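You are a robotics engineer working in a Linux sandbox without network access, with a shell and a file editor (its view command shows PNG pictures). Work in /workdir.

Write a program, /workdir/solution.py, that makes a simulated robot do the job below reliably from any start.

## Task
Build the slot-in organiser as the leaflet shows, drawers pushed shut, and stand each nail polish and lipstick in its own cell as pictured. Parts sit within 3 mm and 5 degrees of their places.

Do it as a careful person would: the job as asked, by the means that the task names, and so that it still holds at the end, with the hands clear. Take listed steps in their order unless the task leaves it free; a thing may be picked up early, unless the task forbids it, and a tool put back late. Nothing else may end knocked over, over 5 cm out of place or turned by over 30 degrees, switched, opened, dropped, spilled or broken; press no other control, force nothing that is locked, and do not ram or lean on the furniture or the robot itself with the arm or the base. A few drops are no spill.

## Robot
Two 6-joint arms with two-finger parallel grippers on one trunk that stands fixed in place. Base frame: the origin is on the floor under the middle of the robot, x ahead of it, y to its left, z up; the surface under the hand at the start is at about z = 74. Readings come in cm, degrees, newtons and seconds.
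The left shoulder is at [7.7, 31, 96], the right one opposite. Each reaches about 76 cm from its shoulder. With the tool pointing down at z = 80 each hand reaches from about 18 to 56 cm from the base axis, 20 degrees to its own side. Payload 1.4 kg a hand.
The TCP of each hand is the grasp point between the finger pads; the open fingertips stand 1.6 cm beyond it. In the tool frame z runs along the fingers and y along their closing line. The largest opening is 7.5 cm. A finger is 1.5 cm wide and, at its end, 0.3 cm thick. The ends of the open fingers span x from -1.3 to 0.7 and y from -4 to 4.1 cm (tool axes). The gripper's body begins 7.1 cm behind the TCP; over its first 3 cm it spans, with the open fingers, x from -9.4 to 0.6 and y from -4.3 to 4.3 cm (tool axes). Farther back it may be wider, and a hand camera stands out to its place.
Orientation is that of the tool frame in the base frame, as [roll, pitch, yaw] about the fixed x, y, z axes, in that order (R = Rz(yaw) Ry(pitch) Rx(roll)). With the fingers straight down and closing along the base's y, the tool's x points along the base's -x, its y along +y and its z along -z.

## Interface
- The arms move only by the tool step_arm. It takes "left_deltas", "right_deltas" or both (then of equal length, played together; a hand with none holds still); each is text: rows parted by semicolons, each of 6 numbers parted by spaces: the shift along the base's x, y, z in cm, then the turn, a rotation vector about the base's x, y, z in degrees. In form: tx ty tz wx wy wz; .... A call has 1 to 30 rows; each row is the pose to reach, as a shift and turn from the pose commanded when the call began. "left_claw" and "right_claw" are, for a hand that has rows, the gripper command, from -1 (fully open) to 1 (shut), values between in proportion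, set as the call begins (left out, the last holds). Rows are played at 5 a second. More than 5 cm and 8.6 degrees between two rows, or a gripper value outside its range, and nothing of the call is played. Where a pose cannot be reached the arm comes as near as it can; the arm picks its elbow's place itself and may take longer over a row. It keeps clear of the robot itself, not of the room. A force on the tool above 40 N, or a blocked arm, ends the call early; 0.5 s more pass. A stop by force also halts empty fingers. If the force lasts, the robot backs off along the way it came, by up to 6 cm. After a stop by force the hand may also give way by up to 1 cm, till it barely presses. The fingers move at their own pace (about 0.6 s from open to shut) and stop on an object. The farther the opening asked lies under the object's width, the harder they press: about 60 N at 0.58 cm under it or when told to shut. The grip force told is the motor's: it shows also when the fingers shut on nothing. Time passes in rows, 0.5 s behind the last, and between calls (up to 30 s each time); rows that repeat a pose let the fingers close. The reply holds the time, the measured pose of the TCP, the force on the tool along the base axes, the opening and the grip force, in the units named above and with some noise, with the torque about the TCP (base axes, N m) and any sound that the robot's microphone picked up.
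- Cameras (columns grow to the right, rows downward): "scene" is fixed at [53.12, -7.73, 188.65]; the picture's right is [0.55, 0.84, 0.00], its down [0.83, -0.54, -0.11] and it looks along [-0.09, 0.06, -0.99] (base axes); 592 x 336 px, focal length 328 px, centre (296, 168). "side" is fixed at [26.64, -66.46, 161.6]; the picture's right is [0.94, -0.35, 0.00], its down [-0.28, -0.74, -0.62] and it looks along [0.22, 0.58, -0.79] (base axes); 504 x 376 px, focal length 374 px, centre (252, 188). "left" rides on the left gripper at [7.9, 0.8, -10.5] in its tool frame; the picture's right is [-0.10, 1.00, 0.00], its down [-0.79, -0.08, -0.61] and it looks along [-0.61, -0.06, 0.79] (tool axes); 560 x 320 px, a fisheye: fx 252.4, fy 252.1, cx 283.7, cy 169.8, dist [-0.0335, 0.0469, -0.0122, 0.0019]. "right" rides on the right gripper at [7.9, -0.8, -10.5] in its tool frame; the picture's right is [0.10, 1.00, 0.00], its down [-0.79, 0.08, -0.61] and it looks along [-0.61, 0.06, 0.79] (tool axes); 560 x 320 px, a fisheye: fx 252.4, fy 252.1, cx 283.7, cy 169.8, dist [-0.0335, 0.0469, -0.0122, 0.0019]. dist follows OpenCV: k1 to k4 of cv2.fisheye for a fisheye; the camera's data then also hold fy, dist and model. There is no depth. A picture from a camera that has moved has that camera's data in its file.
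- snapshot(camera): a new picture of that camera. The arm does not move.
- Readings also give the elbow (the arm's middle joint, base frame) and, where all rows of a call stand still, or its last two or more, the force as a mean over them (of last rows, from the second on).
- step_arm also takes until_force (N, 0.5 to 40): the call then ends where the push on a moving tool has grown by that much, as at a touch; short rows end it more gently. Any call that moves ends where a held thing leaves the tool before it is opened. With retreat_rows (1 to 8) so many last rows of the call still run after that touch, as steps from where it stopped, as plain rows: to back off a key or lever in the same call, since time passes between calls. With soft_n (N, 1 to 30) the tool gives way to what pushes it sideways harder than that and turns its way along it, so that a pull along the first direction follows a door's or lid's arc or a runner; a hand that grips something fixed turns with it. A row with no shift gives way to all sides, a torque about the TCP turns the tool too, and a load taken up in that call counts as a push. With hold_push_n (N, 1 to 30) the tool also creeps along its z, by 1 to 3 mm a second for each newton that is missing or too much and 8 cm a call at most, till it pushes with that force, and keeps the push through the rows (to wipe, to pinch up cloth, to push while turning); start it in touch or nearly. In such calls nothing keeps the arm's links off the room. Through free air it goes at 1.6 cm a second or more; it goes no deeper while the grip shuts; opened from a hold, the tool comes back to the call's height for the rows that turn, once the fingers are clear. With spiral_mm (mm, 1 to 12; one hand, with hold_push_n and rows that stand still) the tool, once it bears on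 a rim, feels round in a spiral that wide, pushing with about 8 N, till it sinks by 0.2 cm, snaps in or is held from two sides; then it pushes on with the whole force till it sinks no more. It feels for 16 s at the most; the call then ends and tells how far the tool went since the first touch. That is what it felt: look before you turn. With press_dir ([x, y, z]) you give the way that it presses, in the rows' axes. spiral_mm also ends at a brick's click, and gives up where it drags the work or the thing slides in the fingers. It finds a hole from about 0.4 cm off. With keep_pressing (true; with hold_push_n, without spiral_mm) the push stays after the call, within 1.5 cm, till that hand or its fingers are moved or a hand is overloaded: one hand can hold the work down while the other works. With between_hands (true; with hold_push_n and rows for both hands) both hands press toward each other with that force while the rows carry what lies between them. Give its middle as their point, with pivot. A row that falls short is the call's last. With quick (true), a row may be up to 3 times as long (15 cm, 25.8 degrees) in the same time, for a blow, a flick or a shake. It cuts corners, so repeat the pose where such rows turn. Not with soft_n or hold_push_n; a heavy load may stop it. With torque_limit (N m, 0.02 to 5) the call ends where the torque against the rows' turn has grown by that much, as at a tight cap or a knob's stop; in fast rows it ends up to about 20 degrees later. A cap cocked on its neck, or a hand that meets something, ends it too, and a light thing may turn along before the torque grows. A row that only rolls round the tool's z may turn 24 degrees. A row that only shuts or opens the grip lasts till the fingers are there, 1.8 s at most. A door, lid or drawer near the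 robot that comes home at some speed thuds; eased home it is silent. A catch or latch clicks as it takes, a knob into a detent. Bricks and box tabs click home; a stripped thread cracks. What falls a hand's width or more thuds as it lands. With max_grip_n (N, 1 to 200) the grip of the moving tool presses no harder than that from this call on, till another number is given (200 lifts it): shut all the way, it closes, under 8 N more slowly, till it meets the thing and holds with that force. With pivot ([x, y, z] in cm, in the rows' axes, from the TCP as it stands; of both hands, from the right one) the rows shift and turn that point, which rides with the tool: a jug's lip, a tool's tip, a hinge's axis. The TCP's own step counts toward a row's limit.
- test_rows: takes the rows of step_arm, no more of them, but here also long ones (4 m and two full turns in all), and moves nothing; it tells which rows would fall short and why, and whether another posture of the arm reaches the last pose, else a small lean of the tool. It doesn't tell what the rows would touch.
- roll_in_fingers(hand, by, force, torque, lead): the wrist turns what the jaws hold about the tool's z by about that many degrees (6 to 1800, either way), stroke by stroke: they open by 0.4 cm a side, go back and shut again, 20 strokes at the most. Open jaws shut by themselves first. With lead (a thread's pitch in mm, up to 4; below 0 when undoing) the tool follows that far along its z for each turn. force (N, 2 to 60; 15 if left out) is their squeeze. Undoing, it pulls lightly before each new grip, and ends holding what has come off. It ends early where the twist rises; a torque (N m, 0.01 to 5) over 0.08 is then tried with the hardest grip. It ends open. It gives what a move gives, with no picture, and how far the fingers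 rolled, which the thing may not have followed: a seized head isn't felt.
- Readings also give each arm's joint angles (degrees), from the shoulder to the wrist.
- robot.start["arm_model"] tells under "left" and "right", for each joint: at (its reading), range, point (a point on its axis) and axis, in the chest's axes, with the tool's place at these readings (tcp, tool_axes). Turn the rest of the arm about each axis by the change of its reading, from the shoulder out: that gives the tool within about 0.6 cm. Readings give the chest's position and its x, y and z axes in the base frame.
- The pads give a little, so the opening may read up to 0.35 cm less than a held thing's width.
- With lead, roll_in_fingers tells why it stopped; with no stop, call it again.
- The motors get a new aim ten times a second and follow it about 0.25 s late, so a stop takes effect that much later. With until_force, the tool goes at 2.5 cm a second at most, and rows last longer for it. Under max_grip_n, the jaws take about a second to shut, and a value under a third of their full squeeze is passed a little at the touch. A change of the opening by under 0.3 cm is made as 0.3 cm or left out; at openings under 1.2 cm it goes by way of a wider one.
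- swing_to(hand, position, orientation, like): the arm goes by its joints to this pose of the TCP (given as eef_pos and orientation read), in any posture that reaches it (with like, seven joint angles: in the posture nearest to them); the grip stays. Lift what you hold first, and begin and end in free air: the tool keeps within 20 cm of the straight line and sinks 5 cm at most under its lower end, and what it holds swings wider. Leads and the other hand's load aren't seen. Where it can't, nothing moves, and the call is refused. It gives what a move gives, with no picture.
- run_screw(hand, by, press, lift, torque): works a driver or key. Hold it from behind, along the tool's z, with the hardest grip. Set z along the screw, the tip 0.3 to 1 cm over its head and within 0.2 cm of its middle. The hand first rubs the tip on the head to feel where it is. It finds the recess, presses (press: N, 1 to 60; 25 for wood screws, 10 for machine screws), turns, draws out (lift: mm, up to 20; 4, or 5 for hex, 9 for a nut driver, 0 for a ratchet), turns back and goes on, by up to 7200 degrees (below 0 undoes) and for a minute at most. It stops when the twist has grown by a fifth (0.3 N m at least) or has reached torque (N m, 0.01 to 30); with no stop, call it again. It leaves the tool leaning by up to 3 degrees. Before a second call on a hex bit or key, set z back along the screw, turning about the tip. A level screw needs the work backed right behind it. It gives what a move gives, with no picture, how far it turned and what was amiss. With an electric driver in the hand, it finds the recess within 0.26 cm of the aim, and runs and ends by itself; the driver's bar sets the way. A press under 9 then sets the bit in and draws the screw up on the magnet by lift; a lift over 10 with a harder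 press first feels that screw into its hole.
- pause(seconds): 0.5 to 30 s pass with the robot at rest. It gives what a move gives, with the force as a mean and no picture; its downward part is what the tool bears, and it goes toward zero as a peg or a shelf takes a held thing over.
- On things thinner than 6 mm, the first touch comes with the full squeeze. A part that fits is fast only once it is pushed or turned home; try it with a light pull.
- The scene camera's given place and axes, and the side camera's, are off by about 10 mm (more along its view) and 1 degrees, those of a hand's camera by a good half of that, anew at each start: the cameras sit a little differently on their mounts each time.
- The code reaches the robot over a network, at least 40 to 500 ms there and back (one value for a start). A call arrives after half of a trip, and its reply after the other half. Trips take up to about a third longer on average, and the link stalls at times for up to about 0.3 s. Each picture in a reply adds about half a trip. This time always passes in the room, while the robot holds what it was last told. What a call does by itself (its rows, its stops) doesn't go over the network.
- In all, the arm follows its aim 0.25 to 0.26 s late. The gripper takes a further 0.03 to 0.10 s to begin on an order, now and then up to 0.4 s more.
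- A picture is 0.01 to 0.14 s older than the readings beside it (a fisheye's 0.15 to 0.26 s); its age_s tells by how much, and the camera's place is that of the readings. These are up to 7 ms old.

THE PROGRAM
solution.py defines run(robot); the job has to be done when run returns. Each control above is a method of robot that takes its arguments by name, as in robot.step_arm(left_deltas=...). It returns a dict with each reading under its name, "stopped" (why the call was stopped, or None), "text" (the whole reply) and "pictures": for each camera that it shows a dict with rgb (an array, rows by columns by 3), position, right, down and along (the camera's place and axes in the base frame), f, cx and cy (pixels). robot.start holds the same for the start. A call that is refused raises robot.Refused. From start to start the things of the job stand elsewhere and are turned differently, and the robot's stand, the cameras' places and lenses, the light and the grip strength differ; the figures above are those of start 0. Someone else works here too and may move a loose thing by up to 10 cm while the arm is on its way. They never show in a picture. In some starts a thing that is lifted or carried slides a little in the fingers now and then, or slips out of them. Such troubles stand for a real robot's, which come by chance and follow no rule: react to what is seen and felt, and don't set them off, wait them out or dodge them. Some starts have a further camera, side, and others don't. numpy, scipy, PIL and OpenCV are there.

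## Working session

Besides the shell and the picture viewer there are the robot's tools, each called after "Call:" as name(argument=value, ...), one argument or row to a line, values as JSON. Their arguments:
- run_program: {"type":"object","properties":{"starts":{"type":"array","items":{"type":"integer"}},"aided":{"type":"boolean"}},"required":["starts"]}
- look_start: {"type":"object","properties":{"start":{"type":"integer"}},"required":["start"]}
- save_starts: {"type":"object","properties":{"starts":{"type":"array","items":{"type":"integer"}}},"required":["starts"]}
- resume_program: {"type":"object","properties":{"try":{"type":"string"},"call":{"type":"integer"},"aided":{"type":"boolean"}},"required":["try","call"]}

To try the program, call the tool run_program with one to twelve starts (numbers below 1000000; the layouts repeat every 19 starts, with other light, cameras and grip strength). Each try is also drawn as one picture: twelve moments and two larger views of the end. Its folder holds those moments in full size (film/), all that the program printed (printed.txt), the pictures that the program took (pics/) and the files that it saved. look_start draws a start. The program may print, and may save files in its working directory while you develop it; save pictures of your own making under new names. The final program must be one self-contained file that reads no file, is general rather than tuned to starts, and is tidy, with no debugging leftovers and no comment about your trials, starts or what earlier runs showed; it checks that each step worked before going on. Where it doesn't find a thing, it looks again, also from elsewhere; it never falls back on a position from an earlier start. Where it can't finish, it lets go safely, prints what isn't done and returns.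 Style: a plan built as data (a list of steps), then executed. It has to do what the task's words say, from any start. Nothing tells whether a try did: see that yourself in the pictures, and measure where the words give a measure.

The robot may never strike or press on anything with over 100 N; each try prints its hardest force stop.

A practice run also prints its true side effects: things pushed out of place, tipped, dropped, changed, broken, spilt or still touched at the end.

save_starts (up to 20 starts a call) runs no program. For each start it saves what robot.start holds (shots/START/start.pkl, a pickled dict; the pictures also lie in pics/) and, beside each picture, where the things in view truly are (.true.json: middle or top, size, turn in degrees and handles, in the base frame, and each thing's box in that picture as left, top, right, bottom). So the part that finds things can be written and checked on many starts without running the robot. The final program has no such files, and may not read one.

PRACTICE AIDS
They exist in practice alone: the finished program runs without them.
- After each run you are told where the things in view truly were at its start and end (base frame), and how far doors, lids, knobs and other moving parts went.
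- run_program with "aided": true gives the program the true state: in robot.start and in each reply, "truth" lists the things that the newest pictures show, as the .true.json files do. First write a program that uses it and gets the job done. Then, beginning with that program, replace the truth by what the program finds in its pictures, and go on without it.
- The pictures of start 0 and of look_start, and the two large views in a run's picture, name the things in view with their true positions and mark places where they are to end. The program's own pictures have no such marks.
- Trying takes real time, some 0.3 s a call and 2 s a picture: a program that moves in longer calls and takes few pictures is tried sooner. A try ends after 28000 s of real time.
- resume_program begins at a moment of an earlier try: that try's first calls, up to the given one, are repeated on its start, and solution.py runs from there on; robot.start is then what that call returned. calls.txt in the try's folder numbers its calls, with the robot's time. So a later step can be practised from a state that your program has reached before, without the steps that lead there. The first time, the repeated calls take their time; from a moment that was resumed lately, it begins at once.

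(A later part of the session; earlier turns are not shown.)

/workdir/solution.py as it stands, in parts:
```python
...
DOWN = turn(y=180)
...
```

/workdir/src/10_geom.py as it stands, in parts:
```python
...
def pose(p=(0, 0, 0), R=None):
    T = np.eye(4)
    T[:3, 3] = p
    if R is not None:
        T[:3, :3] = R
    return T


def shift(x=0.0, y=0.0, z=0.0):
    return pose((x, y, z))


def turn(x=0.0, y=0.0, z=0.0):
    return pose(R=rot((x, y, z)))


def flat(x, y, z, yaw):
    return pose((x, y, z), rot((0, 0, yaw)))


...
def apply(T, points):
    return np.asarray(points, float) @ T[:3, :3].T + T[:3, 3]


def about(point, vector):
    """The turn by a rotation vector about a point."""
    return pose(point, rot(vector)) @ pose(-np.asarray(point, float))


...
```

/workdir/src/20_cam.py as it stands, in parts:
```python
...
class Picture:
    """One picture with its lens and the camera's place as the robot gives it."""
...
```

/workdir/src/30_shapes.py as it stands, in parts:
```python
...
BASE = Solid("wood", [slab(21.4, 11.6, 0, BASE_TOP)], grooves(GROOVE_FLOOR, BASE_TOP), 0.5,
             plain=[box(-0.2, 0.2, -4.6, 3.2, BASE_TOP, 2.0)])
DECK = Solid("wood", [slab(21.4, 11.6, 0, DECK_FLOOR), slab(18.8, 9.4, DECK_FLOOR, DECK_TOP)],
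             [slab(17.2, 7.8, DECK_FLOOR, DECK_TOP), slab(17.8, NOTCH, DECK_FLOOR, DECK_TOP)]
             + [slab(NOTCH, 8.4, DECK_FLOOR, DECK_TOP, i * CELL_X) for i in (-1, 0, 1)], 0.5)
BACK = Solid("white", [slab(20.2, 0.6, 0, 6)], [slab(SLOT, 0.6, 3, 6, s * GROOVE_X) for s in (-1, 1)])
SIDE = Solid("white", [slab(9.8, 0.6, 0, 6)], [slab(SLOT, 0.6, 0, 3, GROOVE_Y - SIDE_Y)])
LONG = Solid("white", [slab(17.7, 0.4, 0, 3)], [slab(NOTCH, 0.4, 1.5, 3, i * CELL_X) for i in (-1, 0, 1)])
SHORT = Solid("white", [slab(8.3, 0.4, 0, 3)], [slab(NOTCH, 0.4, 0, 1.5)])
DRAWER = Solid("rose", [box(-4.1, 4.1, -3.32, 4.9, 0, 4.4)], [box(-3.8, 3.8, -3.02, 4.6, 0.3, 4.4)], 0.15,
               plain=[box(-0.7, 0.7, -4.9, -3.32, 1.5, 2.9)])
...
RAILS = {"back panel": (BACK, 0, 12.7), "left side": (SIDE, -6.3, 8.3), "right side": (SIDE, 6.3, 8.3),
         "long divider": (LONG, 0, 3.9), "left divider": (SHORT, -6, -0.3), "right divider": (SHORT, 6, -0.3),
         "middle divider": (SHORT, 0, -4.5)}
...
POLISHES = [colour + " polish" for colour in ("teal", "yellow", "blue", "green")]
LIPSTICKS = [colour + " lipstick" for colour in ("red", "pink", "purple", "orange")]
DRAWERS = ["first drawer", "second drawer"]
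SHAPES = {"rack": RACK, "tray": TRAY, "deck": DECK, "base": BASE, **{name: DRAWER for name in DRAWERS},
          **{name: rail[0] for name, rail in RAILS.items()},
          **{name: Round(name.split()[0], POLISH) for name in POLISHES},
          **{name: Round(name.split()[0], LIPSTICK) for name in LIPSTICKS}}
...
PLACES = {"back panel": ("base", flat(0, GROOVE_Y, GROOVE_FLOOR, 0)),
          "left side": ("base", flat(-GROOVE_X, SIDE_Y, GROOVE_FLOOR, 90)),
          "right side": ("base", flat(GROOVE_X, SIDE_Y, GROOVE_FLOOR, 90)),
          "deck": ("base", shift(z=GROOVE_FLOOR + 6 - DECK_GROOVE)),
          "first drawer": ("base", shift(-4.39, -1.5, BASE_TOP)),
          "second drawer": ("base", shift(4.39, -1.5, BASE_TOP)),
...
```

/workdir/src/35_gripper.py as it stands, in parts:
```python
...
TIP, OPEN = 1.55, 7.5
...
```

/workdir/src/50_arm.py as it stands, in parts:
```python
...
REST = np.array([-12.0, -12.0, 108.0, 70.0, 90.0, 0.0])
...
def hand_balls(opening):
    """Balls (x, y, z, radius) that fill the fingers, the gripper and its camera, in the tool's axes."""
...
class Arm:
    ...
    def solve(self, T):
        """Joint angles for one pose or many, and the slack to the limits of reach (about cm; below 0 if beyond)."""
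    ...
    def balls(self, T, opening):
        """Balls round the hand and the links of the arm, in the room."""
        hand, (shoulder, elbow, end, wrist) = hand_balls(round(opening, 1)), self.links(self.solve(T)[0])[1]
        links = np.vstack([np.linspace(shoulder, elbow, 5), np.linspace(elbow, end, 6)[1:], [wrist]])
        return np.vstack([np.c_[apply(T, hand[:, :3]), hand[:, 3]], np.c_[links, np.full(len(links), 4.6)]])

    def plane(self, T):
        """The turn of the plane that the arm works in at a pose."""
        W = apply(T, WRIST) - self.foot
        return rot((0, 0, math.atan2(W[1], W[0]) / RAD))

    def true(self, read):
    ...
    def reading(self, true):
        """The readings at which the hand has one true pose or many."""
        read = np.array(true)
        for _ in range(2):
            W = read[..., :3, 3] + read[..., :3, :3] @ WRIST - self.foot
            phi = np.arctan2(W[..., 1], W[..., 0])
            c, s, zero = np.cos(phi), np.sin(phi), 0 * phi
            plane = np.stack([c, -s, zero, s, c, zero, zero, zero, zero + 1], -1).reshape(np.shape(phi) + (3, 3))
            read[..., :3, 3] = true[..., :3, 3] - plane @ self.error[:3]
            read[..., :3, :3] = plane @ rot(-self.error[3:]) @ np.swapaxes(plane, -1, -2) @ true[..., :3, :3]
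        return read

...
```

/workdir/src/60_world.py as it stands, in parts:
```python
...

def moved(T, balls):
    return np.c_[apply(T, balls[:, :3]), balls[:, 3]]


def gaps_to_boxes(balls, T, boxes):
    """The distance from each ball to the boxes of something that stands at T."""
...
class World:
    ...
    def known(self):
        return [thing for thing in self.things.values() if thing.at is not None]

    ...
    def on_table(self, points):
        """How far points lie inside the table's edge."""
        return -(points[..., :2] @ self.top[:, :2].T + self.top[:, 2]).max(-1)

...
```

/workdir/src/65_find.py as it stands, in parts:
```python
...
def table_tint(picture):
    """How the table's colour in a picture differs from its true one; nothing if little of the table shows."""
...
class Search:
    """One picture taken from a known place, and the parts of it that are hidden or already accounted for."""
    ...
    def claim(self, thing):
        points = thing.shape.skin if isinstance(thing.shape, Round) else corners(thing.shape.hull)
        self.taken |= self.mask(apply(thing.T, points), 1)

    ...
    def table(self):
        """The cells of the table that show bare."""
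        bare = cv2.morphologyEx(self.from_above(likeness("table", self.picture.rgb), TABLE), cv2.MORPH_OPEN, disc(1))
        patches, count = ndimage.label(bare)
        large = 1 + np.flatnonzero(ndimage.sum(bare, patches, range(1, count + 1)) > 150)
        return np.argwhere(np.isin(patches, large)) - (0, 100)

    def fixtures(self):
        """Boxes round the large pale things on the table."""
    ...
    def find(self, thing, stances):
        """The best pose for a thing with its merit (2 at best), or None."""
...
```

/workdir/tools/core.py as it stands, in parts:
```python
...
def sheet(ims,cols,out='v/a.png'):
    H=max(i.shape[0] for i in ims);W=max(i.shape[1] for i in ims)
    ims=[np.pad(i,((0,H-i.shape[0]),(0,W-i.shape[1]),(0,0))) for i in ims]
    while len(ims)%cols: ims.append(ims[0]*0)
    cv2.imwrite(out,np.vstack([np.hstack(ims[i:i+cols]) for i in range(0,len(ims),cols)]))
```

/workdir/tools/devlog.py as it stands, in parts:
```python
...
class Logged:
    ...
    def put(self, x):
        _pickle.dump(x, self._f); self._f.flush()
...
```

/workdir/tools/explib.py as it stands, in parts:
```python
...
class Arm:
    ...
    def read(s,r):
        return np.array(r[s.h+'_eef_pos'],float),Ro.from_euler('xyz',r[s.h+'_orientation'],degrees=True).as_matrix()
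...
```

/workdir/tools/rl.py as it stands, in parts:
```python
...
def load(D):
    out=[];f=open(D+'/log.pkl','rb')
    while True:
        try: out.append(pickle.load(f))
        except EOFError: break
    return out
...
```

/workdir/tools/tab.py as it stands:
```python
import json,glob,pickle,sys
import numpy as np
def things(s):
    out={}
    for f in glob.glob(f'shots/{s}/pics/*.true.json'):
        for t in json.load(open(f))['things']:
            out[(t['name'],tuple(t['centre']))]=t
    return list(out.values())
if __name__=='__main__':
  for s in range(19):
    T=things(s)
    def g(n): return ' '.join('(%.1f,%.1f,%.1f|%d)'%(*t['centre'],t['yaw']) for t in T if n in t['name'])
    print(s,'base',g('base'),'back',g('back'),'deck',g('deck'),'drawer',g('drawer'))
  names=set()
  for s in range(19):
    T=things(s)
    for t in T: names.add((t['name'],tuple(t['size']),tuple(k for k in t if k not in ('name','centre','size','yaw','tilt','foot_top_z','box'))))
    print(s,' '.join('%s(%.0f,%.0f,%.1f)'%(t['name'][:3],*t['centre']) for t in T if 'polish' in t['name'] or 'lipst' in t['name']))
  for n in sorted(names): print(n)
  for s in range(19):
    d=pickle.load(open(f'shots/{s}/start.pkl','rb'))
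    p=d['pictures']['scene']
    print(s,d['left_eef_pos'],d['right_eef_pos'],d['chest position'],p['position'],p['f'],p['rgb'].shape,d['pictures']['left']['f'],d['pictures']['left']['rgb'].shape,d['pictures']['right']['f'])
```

View /workdir/v/a.png

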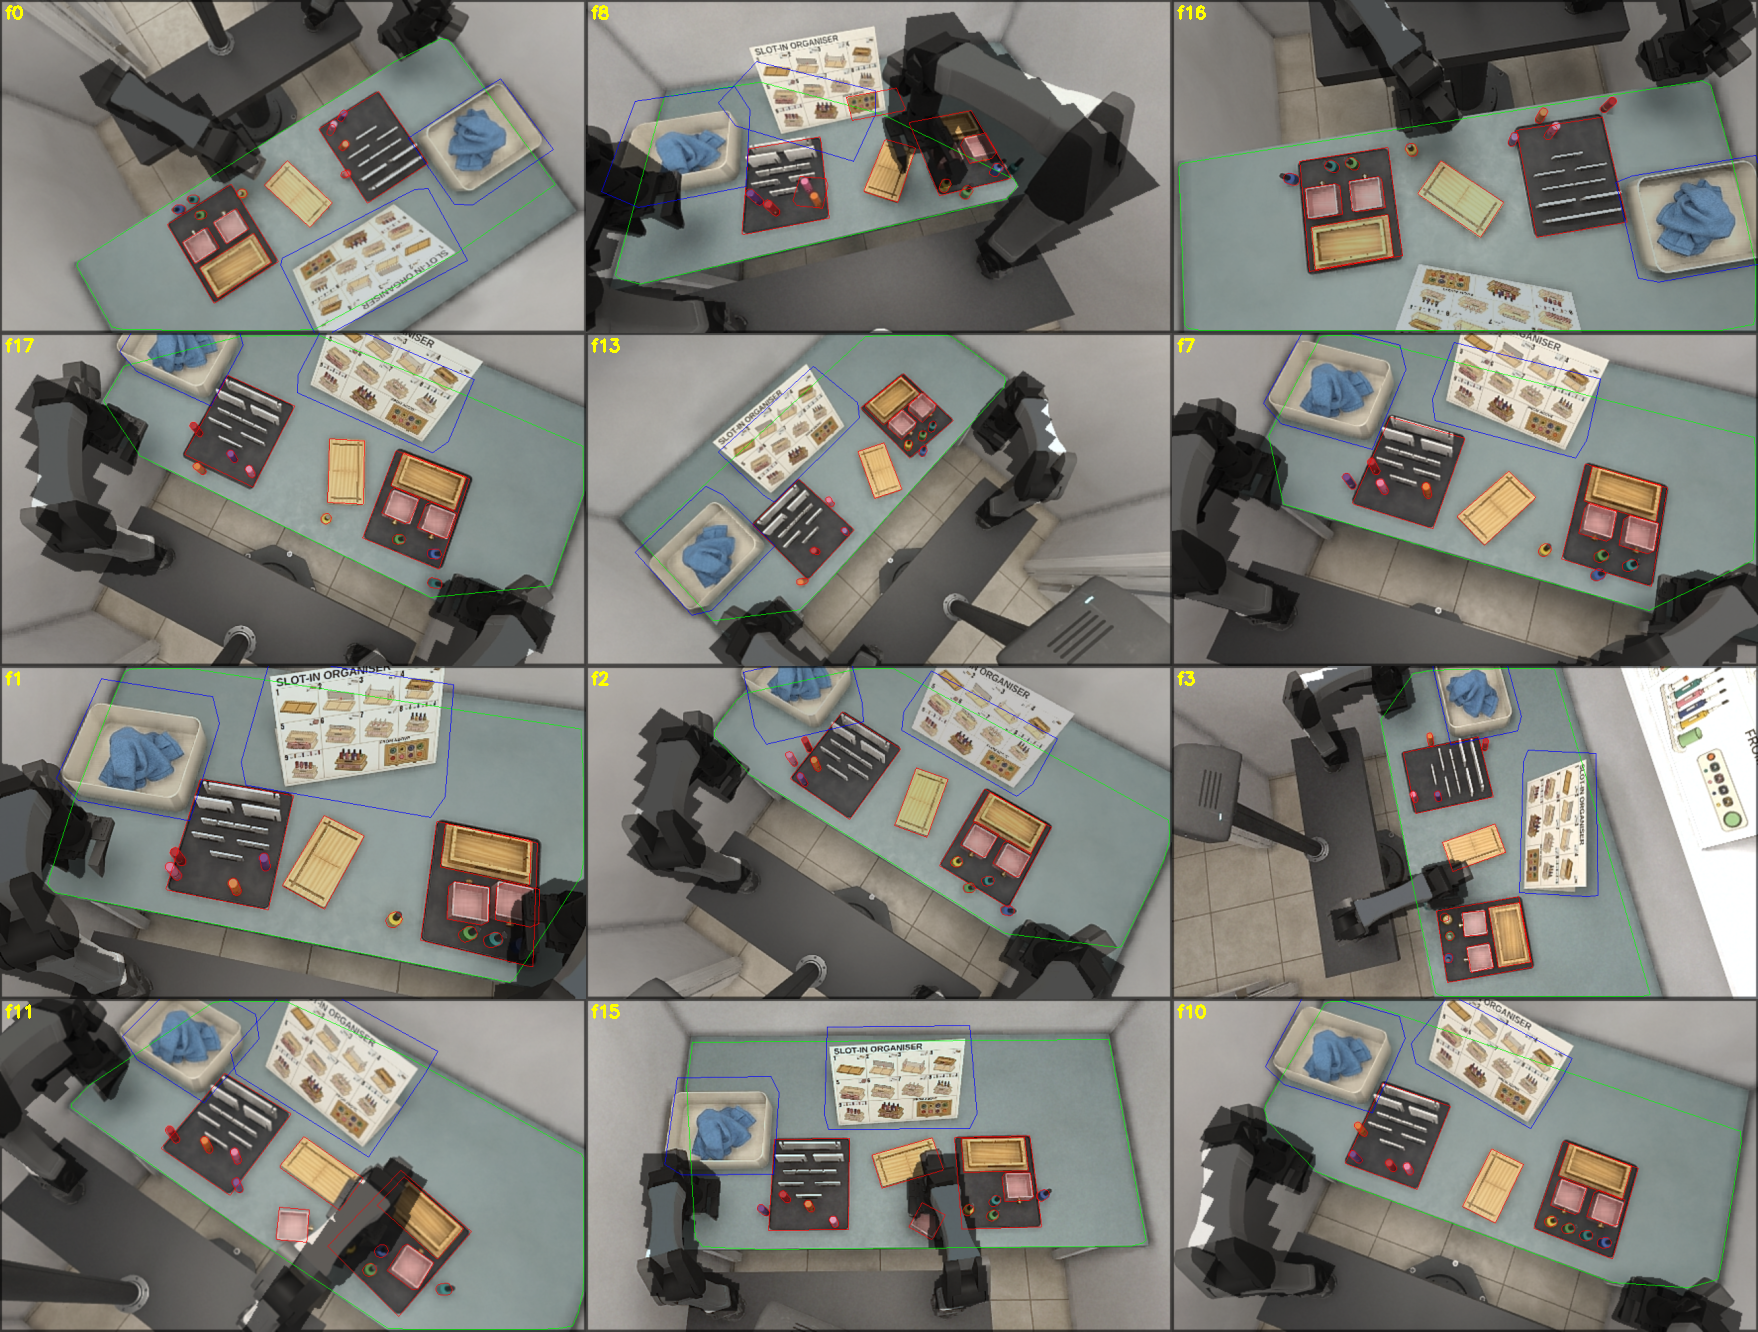

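View /workdir/start0/pics/000_side.png

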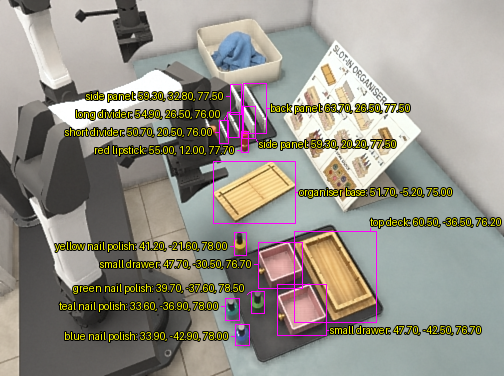

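```bash
cd /workdir && cat > tools/lay.py <<'EOF'
from core import *
from tab import things
class Rb: pass
def layout(s):
    """world from truth + scene picture"""
    rb=Rb(); rb.start=pickle.load(open(f'shots/{s}/start.pkl','rb')); w=World(rb)
    p=Picture(rb.start['pictures']['scene']); p.rgb/=table_tint(p)[0]
    S=Search(w,p,p.T); tr=things(s); I=np.eye(4)
    cells=S.table(); w.top=ConvexHull(cells).equations
    found={}
    for n,x in w.things.items():
        if n in RAILS: continue
        if n=='deck': w.fixtures=S.fixtures()
        r=S.find(x,[(I,[0] if isinstance(x.shape,Round) else range(0,90 if x.shape is DRAWER else 180,10))])
        if r is None: continue
        x.put(None,r[1],np.ones(6)); found[n]=r
        if n not in('rack','tray'): S.claim(x)
        elif n=='rack': S.claim(x)
        else: S.claim(x); w.fixtures=S.fixtures(); fx=w.fixtures; S.taken[:]=False
    w.fixtures=fx
    TT=lambda t:flat(t['centre'][0],t['centre'][1],t['foot_top_z'][0],t['yaw'])
    g=lambda n:[TT(t) for t in tr if n in t['name']]
    d=g('base')[0][:3,3]-w['base'].T[:3,3]; d[2]=0
    for x in w.known()+w.fixtures: x.at=pose(d)@x.at
    w.top[:,2]-=w.top[:,:2]@d[:2]
    w['base'].at=g('base')[0]; w['deck'].at=g('deck')[0]
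    for n,T in zip(DRAWERS,g('drawer')): w[n].at=T
    R=g('back')[0]@shift(0,-12.7,-.5); w['rack'].at=R
    if w['tray'].T[1,3]>w['base'].T[1,3]: w['tray'].at=w['deck'].T@shift(0,-9,-.5)
    for n,(sh,x,y) in RAILS.items(): w[n].put(None,R@shift(x,y,.5),np.ones(6))
    for n in POLISHES+LIPSTICKS:
        t=[t for t in tr if t['name'].replace('nail ','')==n]
        if t: w[n].put(None,TT(t[0]),np.ones(6))
    return w
def draw(w,extra=(),sc=4):
    im=np.full((80*sc,130*sc,3),255,np.uint8)
    px=lambda P:np.rint(np.c_[(65-P[:,1])*sc,(85-P[:,0])*sc]).astype(np.int32)
    G=np.stack(np.meshgrid(85-np.arange(80*sc)/sc,65-np.arange(130*sc)/sc,indexing='ij'),-1); im[w.on_table(G)>0]=(225,235,225)
    C={'wood':(0,140,200),'white':(120,120,120),'rose':(150,120,255),'dark':(0,0,0)}
    for x,T,c in [(x,x.T,None) for x in w.known()+w.fixtures]+list(extra):
        P=px(apply(T,x.shape.skin)); m=x.shape.material
        cv2.polylines(im,[cv2.convexHull(P)],True,c or C.get(m,(0,0,220) if 'lip' in x.name else (200,0,0)),1)
        if x.shape in(BASE,DECK,DRAWER): cv2.line(im,*map(tuple,px(apply(T,[(0,0,0),(0,-8,0)])).tolist()),c or C[m],1)
    for a in w.arms: cv2.circle(im,tuple(px(a.foot[None])[0].tolist()),50*sc,(200,200,255),1)
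    im[-1]=im[:,-1]=0
    return im
if __name__=='__main__':
    ws=[layout(s) for s in range(19)]
    for w in ws: w.robot=None
    pickle.dump([dict(top=w.top,fx=[(f.shape.hull,f.at) for f in w.fixtures],T={x.name:x.at for x in w.known()}) for w in ws],open('v/layouts.pkl','wb'))
    ims=[draw(w,sc=3) for w in ws]
    for s,im in enumerate(ims): cv2.putText(im,str(s),(5,20),0,.7,(0,0,0),2)
    sheet(ims,4)
EOF
python3 tools/lay.py
```

```text
(no output)
```

View /workdir/v/a.png

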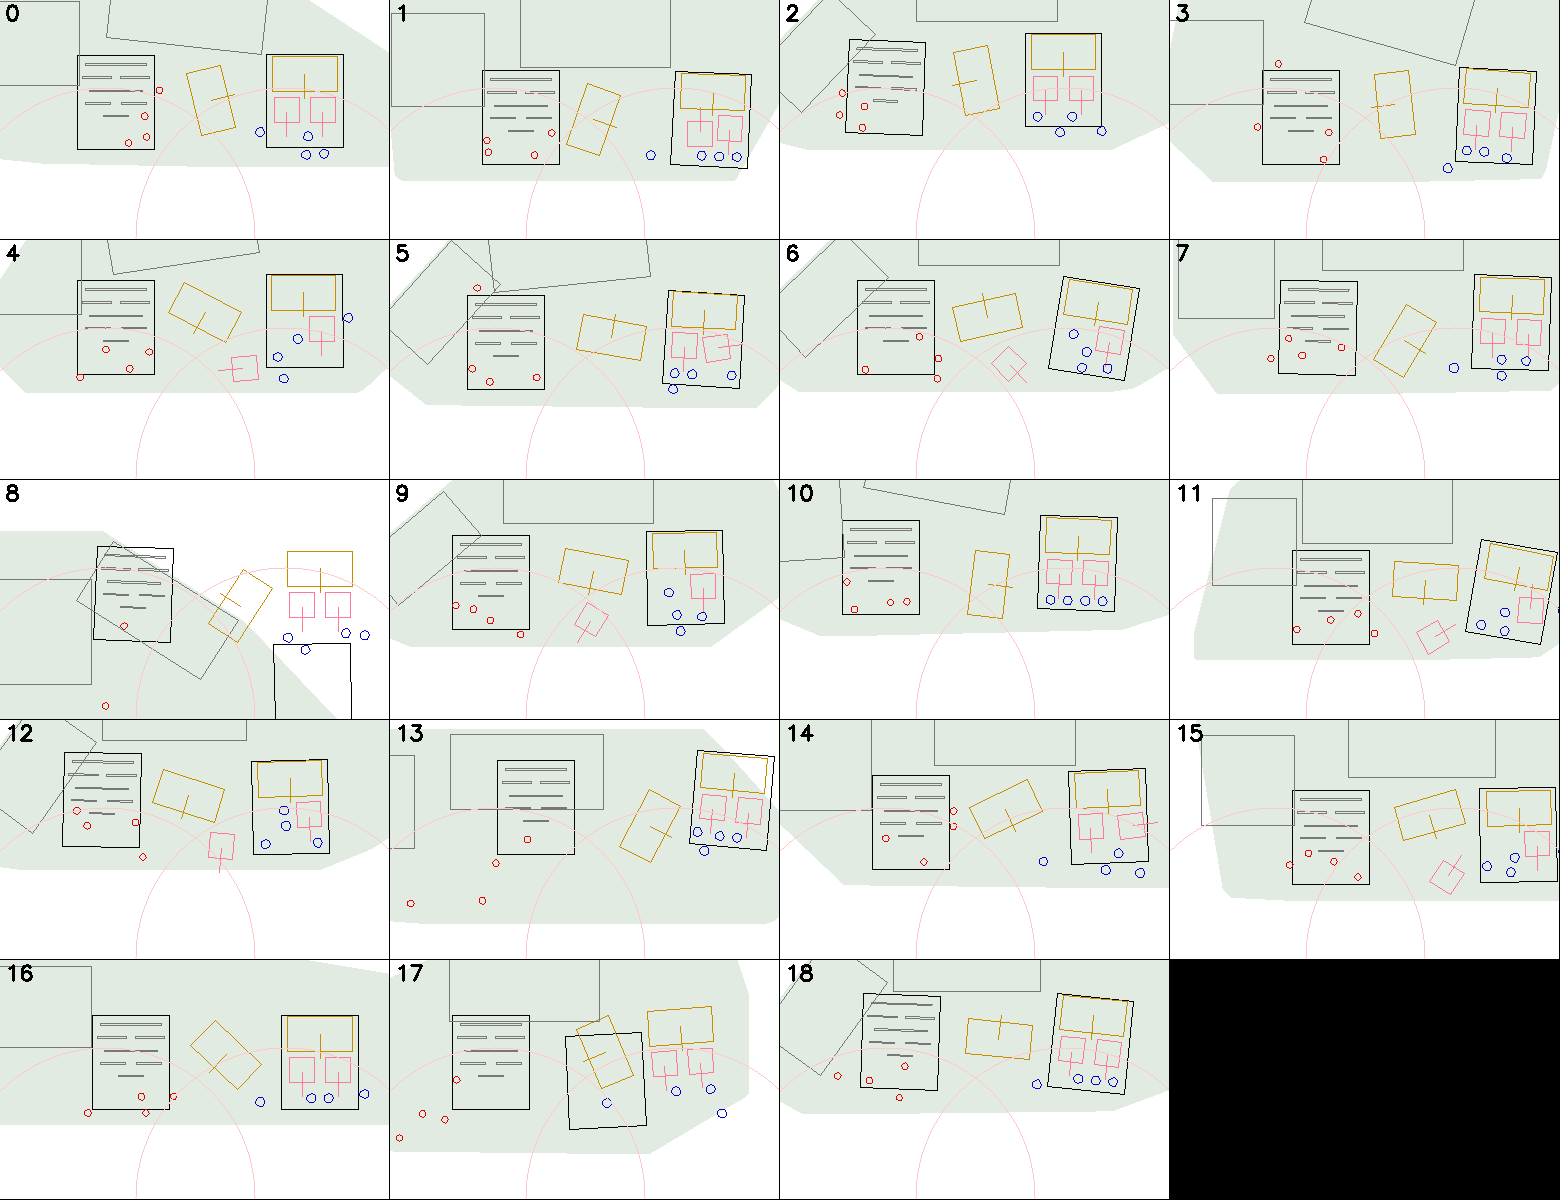

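```bash
cd /workdir && cat > src/70_grasp.py <<'EOF'


# ----------------------------------------------------------------------------------------------
# Ways to hold each kind of part
# ----------------------------------------------------------------------------------------------


def grasp(point, yaw=0.0, lean=0.0, slant=0.0):
    """The tool's pose with the fingertips at a point. At yaw 0 the fingers close along y; they lean in the plane
    of their pads and slant out of it."""
    return pose(point) @ turn(z=yaw) @ turn(x=slant) @ turn(y=lean) @ DOWN @ shift(z=-TIP)


class Grasps:
    """The grasps of one kind of part. Each spot is (point, yaw, cost); turns are those that leave the part alike."""

    def __init__(self, spots, width, opening, slant=0, turns=(0,), ease=1.0):
        self.width, self.opening = width, opening
        rows = [(point, yaw + flip, lean, cost + (lean / 18) ** 2)
                for point, yaw, cost in spots for flip in (0, 180)[:1 + (len(turns) < 3)] for lean in range(-40, 41, 5)]
        slants = np.linspace(-slant, slant, 9 if slant else 1)
        self.points, self.costs = np.array([row[0] for row in rows]), np.array([row[3] for row in rows])
        self.held = np.array([grasp(*row[:3]) for row in rows])
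        self.taken = np.array([[grasp(*row[:3], angle) for angle in slants] for row in rows])
        self.slant_costs = (slants / 7) ** 2 / ease
        self.turns = np.array([turn(z=angle) for angle in turns])


def strain(arm, poses, lift=2.0):
    """How much it costs an arm to be at true poses and a little above them; infinite where it cannot."""
    slack = np.minimum(arm.slack(arm.reading(poses)), arm.slack(arm.reading(shift(z=lift) @ poses)))
    return np.where(slack > 0.7, 2.0 / np.maximum(slack, 0.1) ** 2, np.inf)


def along_top(xs, z):
    return [((x, 0, z), 0, 0.15 * abs(x)) for x in xs]


BOTH_WAYS, ALL_ROUND = (0, 180), range(0, 360, 15)
GRASPS = {BACK: Grasps(along_top((-6, -3, 0, 3, 6), 4.0), 0.6, 2.4, 12, BOTH_WAYS),
          SIDE: Grasps(along_top((-2.5, 0, 1.2), 4.0), 0.6, 2.4, 12),
          LONG: Grasps(along_top((-6.5, -2.2, 2.2, 6.5), 1.8), 0.4, 2.0, 12, BOTH_WAYS),
          SHORT: Grasps(along_top((-2.1, 2.1), 1.9), 0.4, 2.0, 12, BOTH_WAYS),
          DECK: Grasps([((x, -4.3, 1.7), 0, 0.4 * abs(x)) for x in (-2.2, 0, 2.2)], 0.8, 2.8, 36, ease=6),
          DRAWER: Grasps([((0, -3.17, 3.15), 0, 0)], 0.3, 2.4, 24, ease=3),
          BASE: Grasps([((0, y, 1.62), 90, 0.1 * abs(y)) for y in (-3.5, -0.7, 2.2)], 0.4, 2.0, 16),
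          **{SHAPES[name]: Grasps([((0, 0, 5.8), 0, 0)], 1.48, 3.6, 0, ALL_ROUND) for name in POLISHES},
          **{SHAPES[name]: Grasps([((0, 0, 5.2), 0, 0)], 2.2, 4.0, 0, ALL_ROUND) for name in LIPSTICKS}}
EOF
cat > tools/site0.py <<'EOF'
from lay import *
Ls=pickle.load(open('v/layouts.pkl','rb'))
rb=Rb(); rb.start=pickle.load(open('shots/0/start.pkl','rb')); w=World(rb); L,R=w.arms
def place(name):
    p,T=PLACES[name]; return T if p=='base' else PLACES[p][1]@T
def cost(arm,name,site):
    G=GRASPS[SHAPES[name]]
    c=strain(arm,(site@place(name)@G.turns)[:,None]@G.held).min(0)+G.costs
    return c.min()
for x in (38,41,44,47):
  print('x',x)
  for y in (8,4,0,-4,-8,-12,-16):
    best=None; row=[]
    for yaw in range(-150,-29,15):
        S=flat(x,y,74,yaw)
        cl=[cost(L,n,S) for n in RAILS]; cr=[cost(R,n,S) for n in ('deck',)]+[cost(R,n,S@shift(y=-k)) for n in DRAWERS for k in (3,11)]
        row.append('%4.1f/%4.1f'%(max(cl),max(cr)))
    print('%3d'%y,*row)
EOF
python3 tools/site0.py
```

```text
x 38
  8  0.4/ 4.6  0.4/ 2.7  0.4/ 1.4  0.4/ 0.9  0.4/ 0.5  0.4/ 0.2  0.4/ 0.1  0.4/ 0.1  0.4/ 0.1
  4  0.4/ 3.0  0.4/ 1.5  0.4/ 0.6  0.4/ 0.4  0.4/ 0.2  0.4/ 0.1  0.4/ 0.1  0.4/ 0.1  0.4/ 0.1
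  0  0.5/ 1.5  0.5/ 0.7  0.5/ 0.2  0.5/ 0.1  0.8/ 0.1  0.9/ 0.1  1.0/ 0.1  inf/ 0.0  1.8/ 0.1
 -4  0.6/ 0.7  0.5/ 0.2  0.6/ 0.1  1.0/ 0.1  1.8/ 0.1  1.4/ 0.0  inf/ 0.0  inf/ 0.0  inf/ 0.0
 -8  6.8/ 0.2  inf/ 0.1  1.3/ 0.1  2.0/ 0.0  3.8/ 0.0  inf/ 0.0  inf/ 0.0  inf/ 0.0  inf/ 0.0
-12  inf/ 0.1  inf/ 0.1  5.0/ 0.0  3.8/ 0.0  5.0/ 0.0  inf/ 0.1  inf/ 0.0  inf/ 0.1  inf/ 0.0
-16  inf/ 0.1  inf/ 0.0  inf/ 0.0  7.9/ 0.0  inf/ 0.1  inf/ 0.1  inf/ 0.1  inf/ 0.1  inf/ 0.0
x 41
  8  0.4/ 5.3  0.4/ 3.1  0.4/ 1.7  0.4/ 1.2  0.4/ 0.8  0.4/ 0.5  0.5/ 0.2  0.4/ 0.1  0.4/ 0.1
  4  0.5/ 3.3  0.5/ 1.9  0.5/ 0.9  0.5/ 0.5  0.5/ 0.2  0.9/ 0.1  0.6/ 0.1  4.1/ 0.1  inf/ 0.1
  0  0.6/ 2.1  0.5/ 0.9  0.5/ 0.4  0.8/ 0.2  1.3/ 0.1  1.3/ 0.1  4.4/ 0.1  inf/ 0.1  inf/ 0.1
 -4  0.9/ 1.0  inf/ 0.4  1.0/ 0.2  1.4/ 0.1  2.6/ 0.1  2.6/ 0.1  inf/ 0.1  inf/ 0.1  inf/ 0.1
 -8  inf/ 0.5  inf/ 0.2  8.5/ 0.1  2.6/ 0.1  4.9/ 0.1  inf/ 0.0  inf/ 0.0  inf/ 0.0  inf/ 0.0
-12  inf/ 0.2  inf/ 0.1  inf/ 0.1  4.6/ 0.0  7.3/ 0.0  inf/ 0.0  inf/ 0.0  inf/ 0.0  inf/ 0.0
-16  inf/ 0.1  inf/ 0.1  inf/ 0.0  inf/ 0.0  inf/ 0.0  inf/ 0.1  inf/ 0.1  inf/ 0.0  inf/ 0.0
x 44
  8  0.5/ 7.0  0.5/ 4.0  0.5/ 2.2  0.5/ 1.6  0.5/ 1.1  0.9/ 1.0  0.7/ 0.2  1.4/ 0.5  inf/ 0.2
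  4  0.8/ 4.1  0.5/ 2.2  0.5/ 1.4  0.6/ 0.9  1.0/ 0.5  1.6/ 0.3  1.4/ 0.1  inf/ 0.1  inf/ 0.2
  0  1.1/ 2.5  2.8/ 1.4  1.9/ 0.7  1.2/ 0.4  1.9/ 0.2  2.1/ 0.1  inf/ 0.1  inf/ 0.1  inf/ 0.1
 -4  3.5/ 1.5  inf/ 0.7  inf/ 0.3  1.9/ 0.1  3.5/ 0.1  4.5/ 0.1  inf/ 0.1  inf/ 0.1  inf/ 0.1
 -8  inf/ 0.8  inf/ 0.3  inf/ 0.1  3.4/ 0.1  6.2/ 0.1  inf/ 0.1  inf/ 0.0  inf/ 0.1  inf/ 0.1
-12  inf/ 0.4  inf/ 0.1  inf/ 0.1  5.6/ 0.1  inf/ 0.1  inf/ 0.0  inf/ 0.0  inf/ 0.0  inf/ 0.1
-16  inf/ 0.2  inf/ 0.1  inf/ 0.1  inf/ 0.0  inf/ 0.0  inf/ 0.0  inf/ 0.0  inf/ 0.0  inf/ 0.1
x 47
  8  1.0/ inf  0.6/ 4.3  0.5/ 3.0  0.6/ 2.2  0.9/ 1.7  1.4/ 1.9  1.1/ 1.0  inf/ inf  inf/ 0.7
  4  1.3/ 5.2  1.0/ 3.0  inf/ 2.0  0.9/ 1.4  1.5/ 0.9  2.7/ 0.7  3.9/ 0.2  inf/ 0.2  inf/ 0.4
  0  1.8/ 3.2  inf/ 1.8  inf/ 1.1  1.9/ 0.7  2.6/ 0.3  3.4/ 0.2  inf/ 0.1  inf/ 0.1  inf/ 0.2
 -4  inf/ 2.1  inf/ 0.9  inf/ 0.6  4.3/ 0.3  4.6/ 0.1  7.3/ 0.1  inf/ 0.1  inf/ 0.1  inf/ 0.1
 -8  inf/ 1.2  inf/ 0.5  inf/ 0.3  9.6/ 0.1  inf/ 0.1  inf/ 0.1  inf/ 0.1  inf/ 0.1  inf/ 0.1
-12  inf/ 0.6  inf/ 0.2  inf/ 0.1  inf/ 0.1  inf/ 0.1  inf/ 0.1  inf/ 0.1  inf/ 0.1  inf/ 0.1
-16  inf/ 0.3  inf/ 0.1  inf/ 0.1  inf/ 0.1  inf/ 0.1  inf/ 0.0  inf/ 0.1  inf/ 0.1  inf/ 0.1
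```

```bash
cd /workdir && python3 - <<'EOF'
import re
def sub(f,a,b,n=1):
    s=open(f).read(); assert a in s,(f,a); open(f,'w').write(s.replace(a,b) if n==0 else s.replace(a,b,n))
sub('src/50_arm.py','''        for _ in range(2):
            W = read''','''        for _ in range(2 if read.ndim == 2 else 1):
            W = read''')
sub('src/50_arm.py','''        """Balls round the hand and the links of the arm, in the room."""
        hand, (shoulder, elbow, end, wrist) = hand_balls(round(opening, 1)), self.links(self.solve(T)[0])[1]
        links = np.vstack([np.linspace(shoulder, elbow, 5), np.linspace(elbow, end, 6)[1:], [wrist]])
        return np.vstack([np.c_[apply(T, hand[:, :3]), hand[:, 3]], np.c_[links, np.full(len(links), 4.6)]])
''','''        """Balls round the hand and the links of the arm, in the room."""
        shoulder, elbow, end, wrist = self.links(self.solve(T)[0])[1]
        links = np.vstack([np.linspace(shoulder, elbow, 5), np.linspace(elbow, end, 6)[1:], [wrist]])
        return np.vstack([moved(T, hand_balls(round(opening, 1))), np.c_[links, np.full(len(links), 4.6)]])

    def laden(self, T):
        """Balls round the arm as it is now and what it holds, at another pose."""
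        load = [moved(T @ self.holds.at, self.holds.balls)] if self.holds else []
        return np.vstack([self.balls(T, self.opening)] + load)
''')
sub('src/60_world.py','''def moved(T, balls):
    return np.c_[apply(T, balls[:, :3]), balls[:, 3]]


''','')
sub('src/10_geom.py','''def about(point''','''def moved(T, balls):
    return np.c_[apply(T, balls[:, :3]), balls[:, 3]]


def about(point''')
EOF
cat > /tmp/r.py <<'EOF'
import sys; sys.path.insert(0,'/workdir/tools')
from lay import *
rb=Rb(); rb.start=pickle.load(open('shots/0/start.pkl','rb')); w=World(rb); L,R=w.arms
for q in (REST,[-12,-20,100,80,90,0],[-25,-15,105,70,90,0],[-30,-25,110,75,90,0]):
    T,p=R.links(np.array(q,float)); print(T[:3,3],T[:3,2],p.round(0).tolist(),R.slack(T))
for s in range(19):
    d=pickle.load(open(f'shots/{s}/start.pkl','rb')); print(s,d['left_eef_pos'],d['right_eef_pos'],d['pictures']['scene']['position'],'side' in d['pictures'])
EOF
python3 /tmp/r.py
```

```text
[ 28.545 -34.792 100.849] [ 0.237 -0.05  -0.97 ] [[8.0, -30.0, 96.0], [3.0, -29.0, 122.0], [27.0, -34.0, 125.0], [29.0, -35.0, 118.0]] 3.600000000000006
[ 25.701 -34.187 106.885] [ 0.335 -0.071 -0.94 ] [[8.0, -30.0, 96.0], [-1.0, -29.0, 121.0], [22.0, -33.0, 131.0], [24.0, -34.0, 124.0]] 1.6000000000000056
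[ 27.526 -40.038 103.415] [ 0.31  -0.145 -0.94 ] [[8.0, -31.0, 96.0], [2.0, -28.0, 122.0], [24.0, -38.0, 128.0], [26.0, -39.0, 121.0]] 3.6000000000000085
[ 22.291 -39.405 103.953] [ 0.296 -0.171 -0.94 ] [[8.0, -31.0, 96.0], [-2.0, -25.0, 120.0], [19.0, -37.0, 128.0], [21.0, -39.0, 121.0]] 2.600000000000006
0 [27.07, 45.58, 95.95] [29.89, -14.82, 99.26] [ 53.12  -7.73 188.65] True
1 [26.54, 45.85, 96.01] [25.76, -46.75, 98.95] [  7.48  -5.86 183.65] True
2 [24.36, 48.99, 95.91] [27.94, -44.09, 98.01] [ 22.95  -6.53 185.5 ] True
3 [28.86, 42.29, 99.23] [32.05, -23.03, 96.05] [ 40.32 -32.54 222.89] True
4 [26.24, 46.11, 100.19] [30.82, -12.09, 96.02] [ 13.91 -30.65 218.53] True
5 [26.64, 45.34, 98.5] [35.06, -18.22, 95.98] [ 17.98 -33.21 218.67] True
6 [26.73, 46.08, 98.35] [34.78, -18.69, 96.0] [ 21.29 -23.1  185.78] True
7 [28.76, 42.28, 100.31] [28.22, -56.99, 96.02] [ 13.95 -12.82 187.17] True
8 [29.28, 41.5, 95.86] [28.64, -17.08, 101.07] [  2.72  -1.72 147.75] True
9 [23.81, 49.01, 100.03] [31.56, -10.86, 95.9] [ 27.87  -5.03 187.94] True
10 [26.33, 46.28, 98.62] [26.06, -46.46, 95.88] [ 25.45  -3.09 185.88] True
11 [30.03, 39.61, 95.59] [35.26, -35.98, 95.89] [ 14.25 -32.52 187.12] True
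12 [24.73, 48.34, 95.83] [27.35, -44.32, 100.48] [ 30.28 -18.67 183.89] True
13 [29.93, 39.5, 95.96] [20.41, -51.89, 96.01] [ 22.25   7.83 189.3 ] True
14 [28.51, 43.19, 95.81] [32.86, -21.91, 98.88] [ 11.05 -15.1  221.3 ] True
15 [30.47, 38.64, 95.75] [29.84, -25.77, 95.96] [  4.36 -11.04 221.18] True
16 [27.65, 43.87, 95.77] [30.16, -14.41, 96.01] [ 64.31 -10.48 189.46] True
17 [25.66, 47.28, 102.19] [26.73, -45.45, 95.77] [ 24.77  -3.07 185.44] True
18 [26.3, 46.02, 101.7] [26.05, -46.53, 95.81] [ 28.86 -10.49 189.11] True
```

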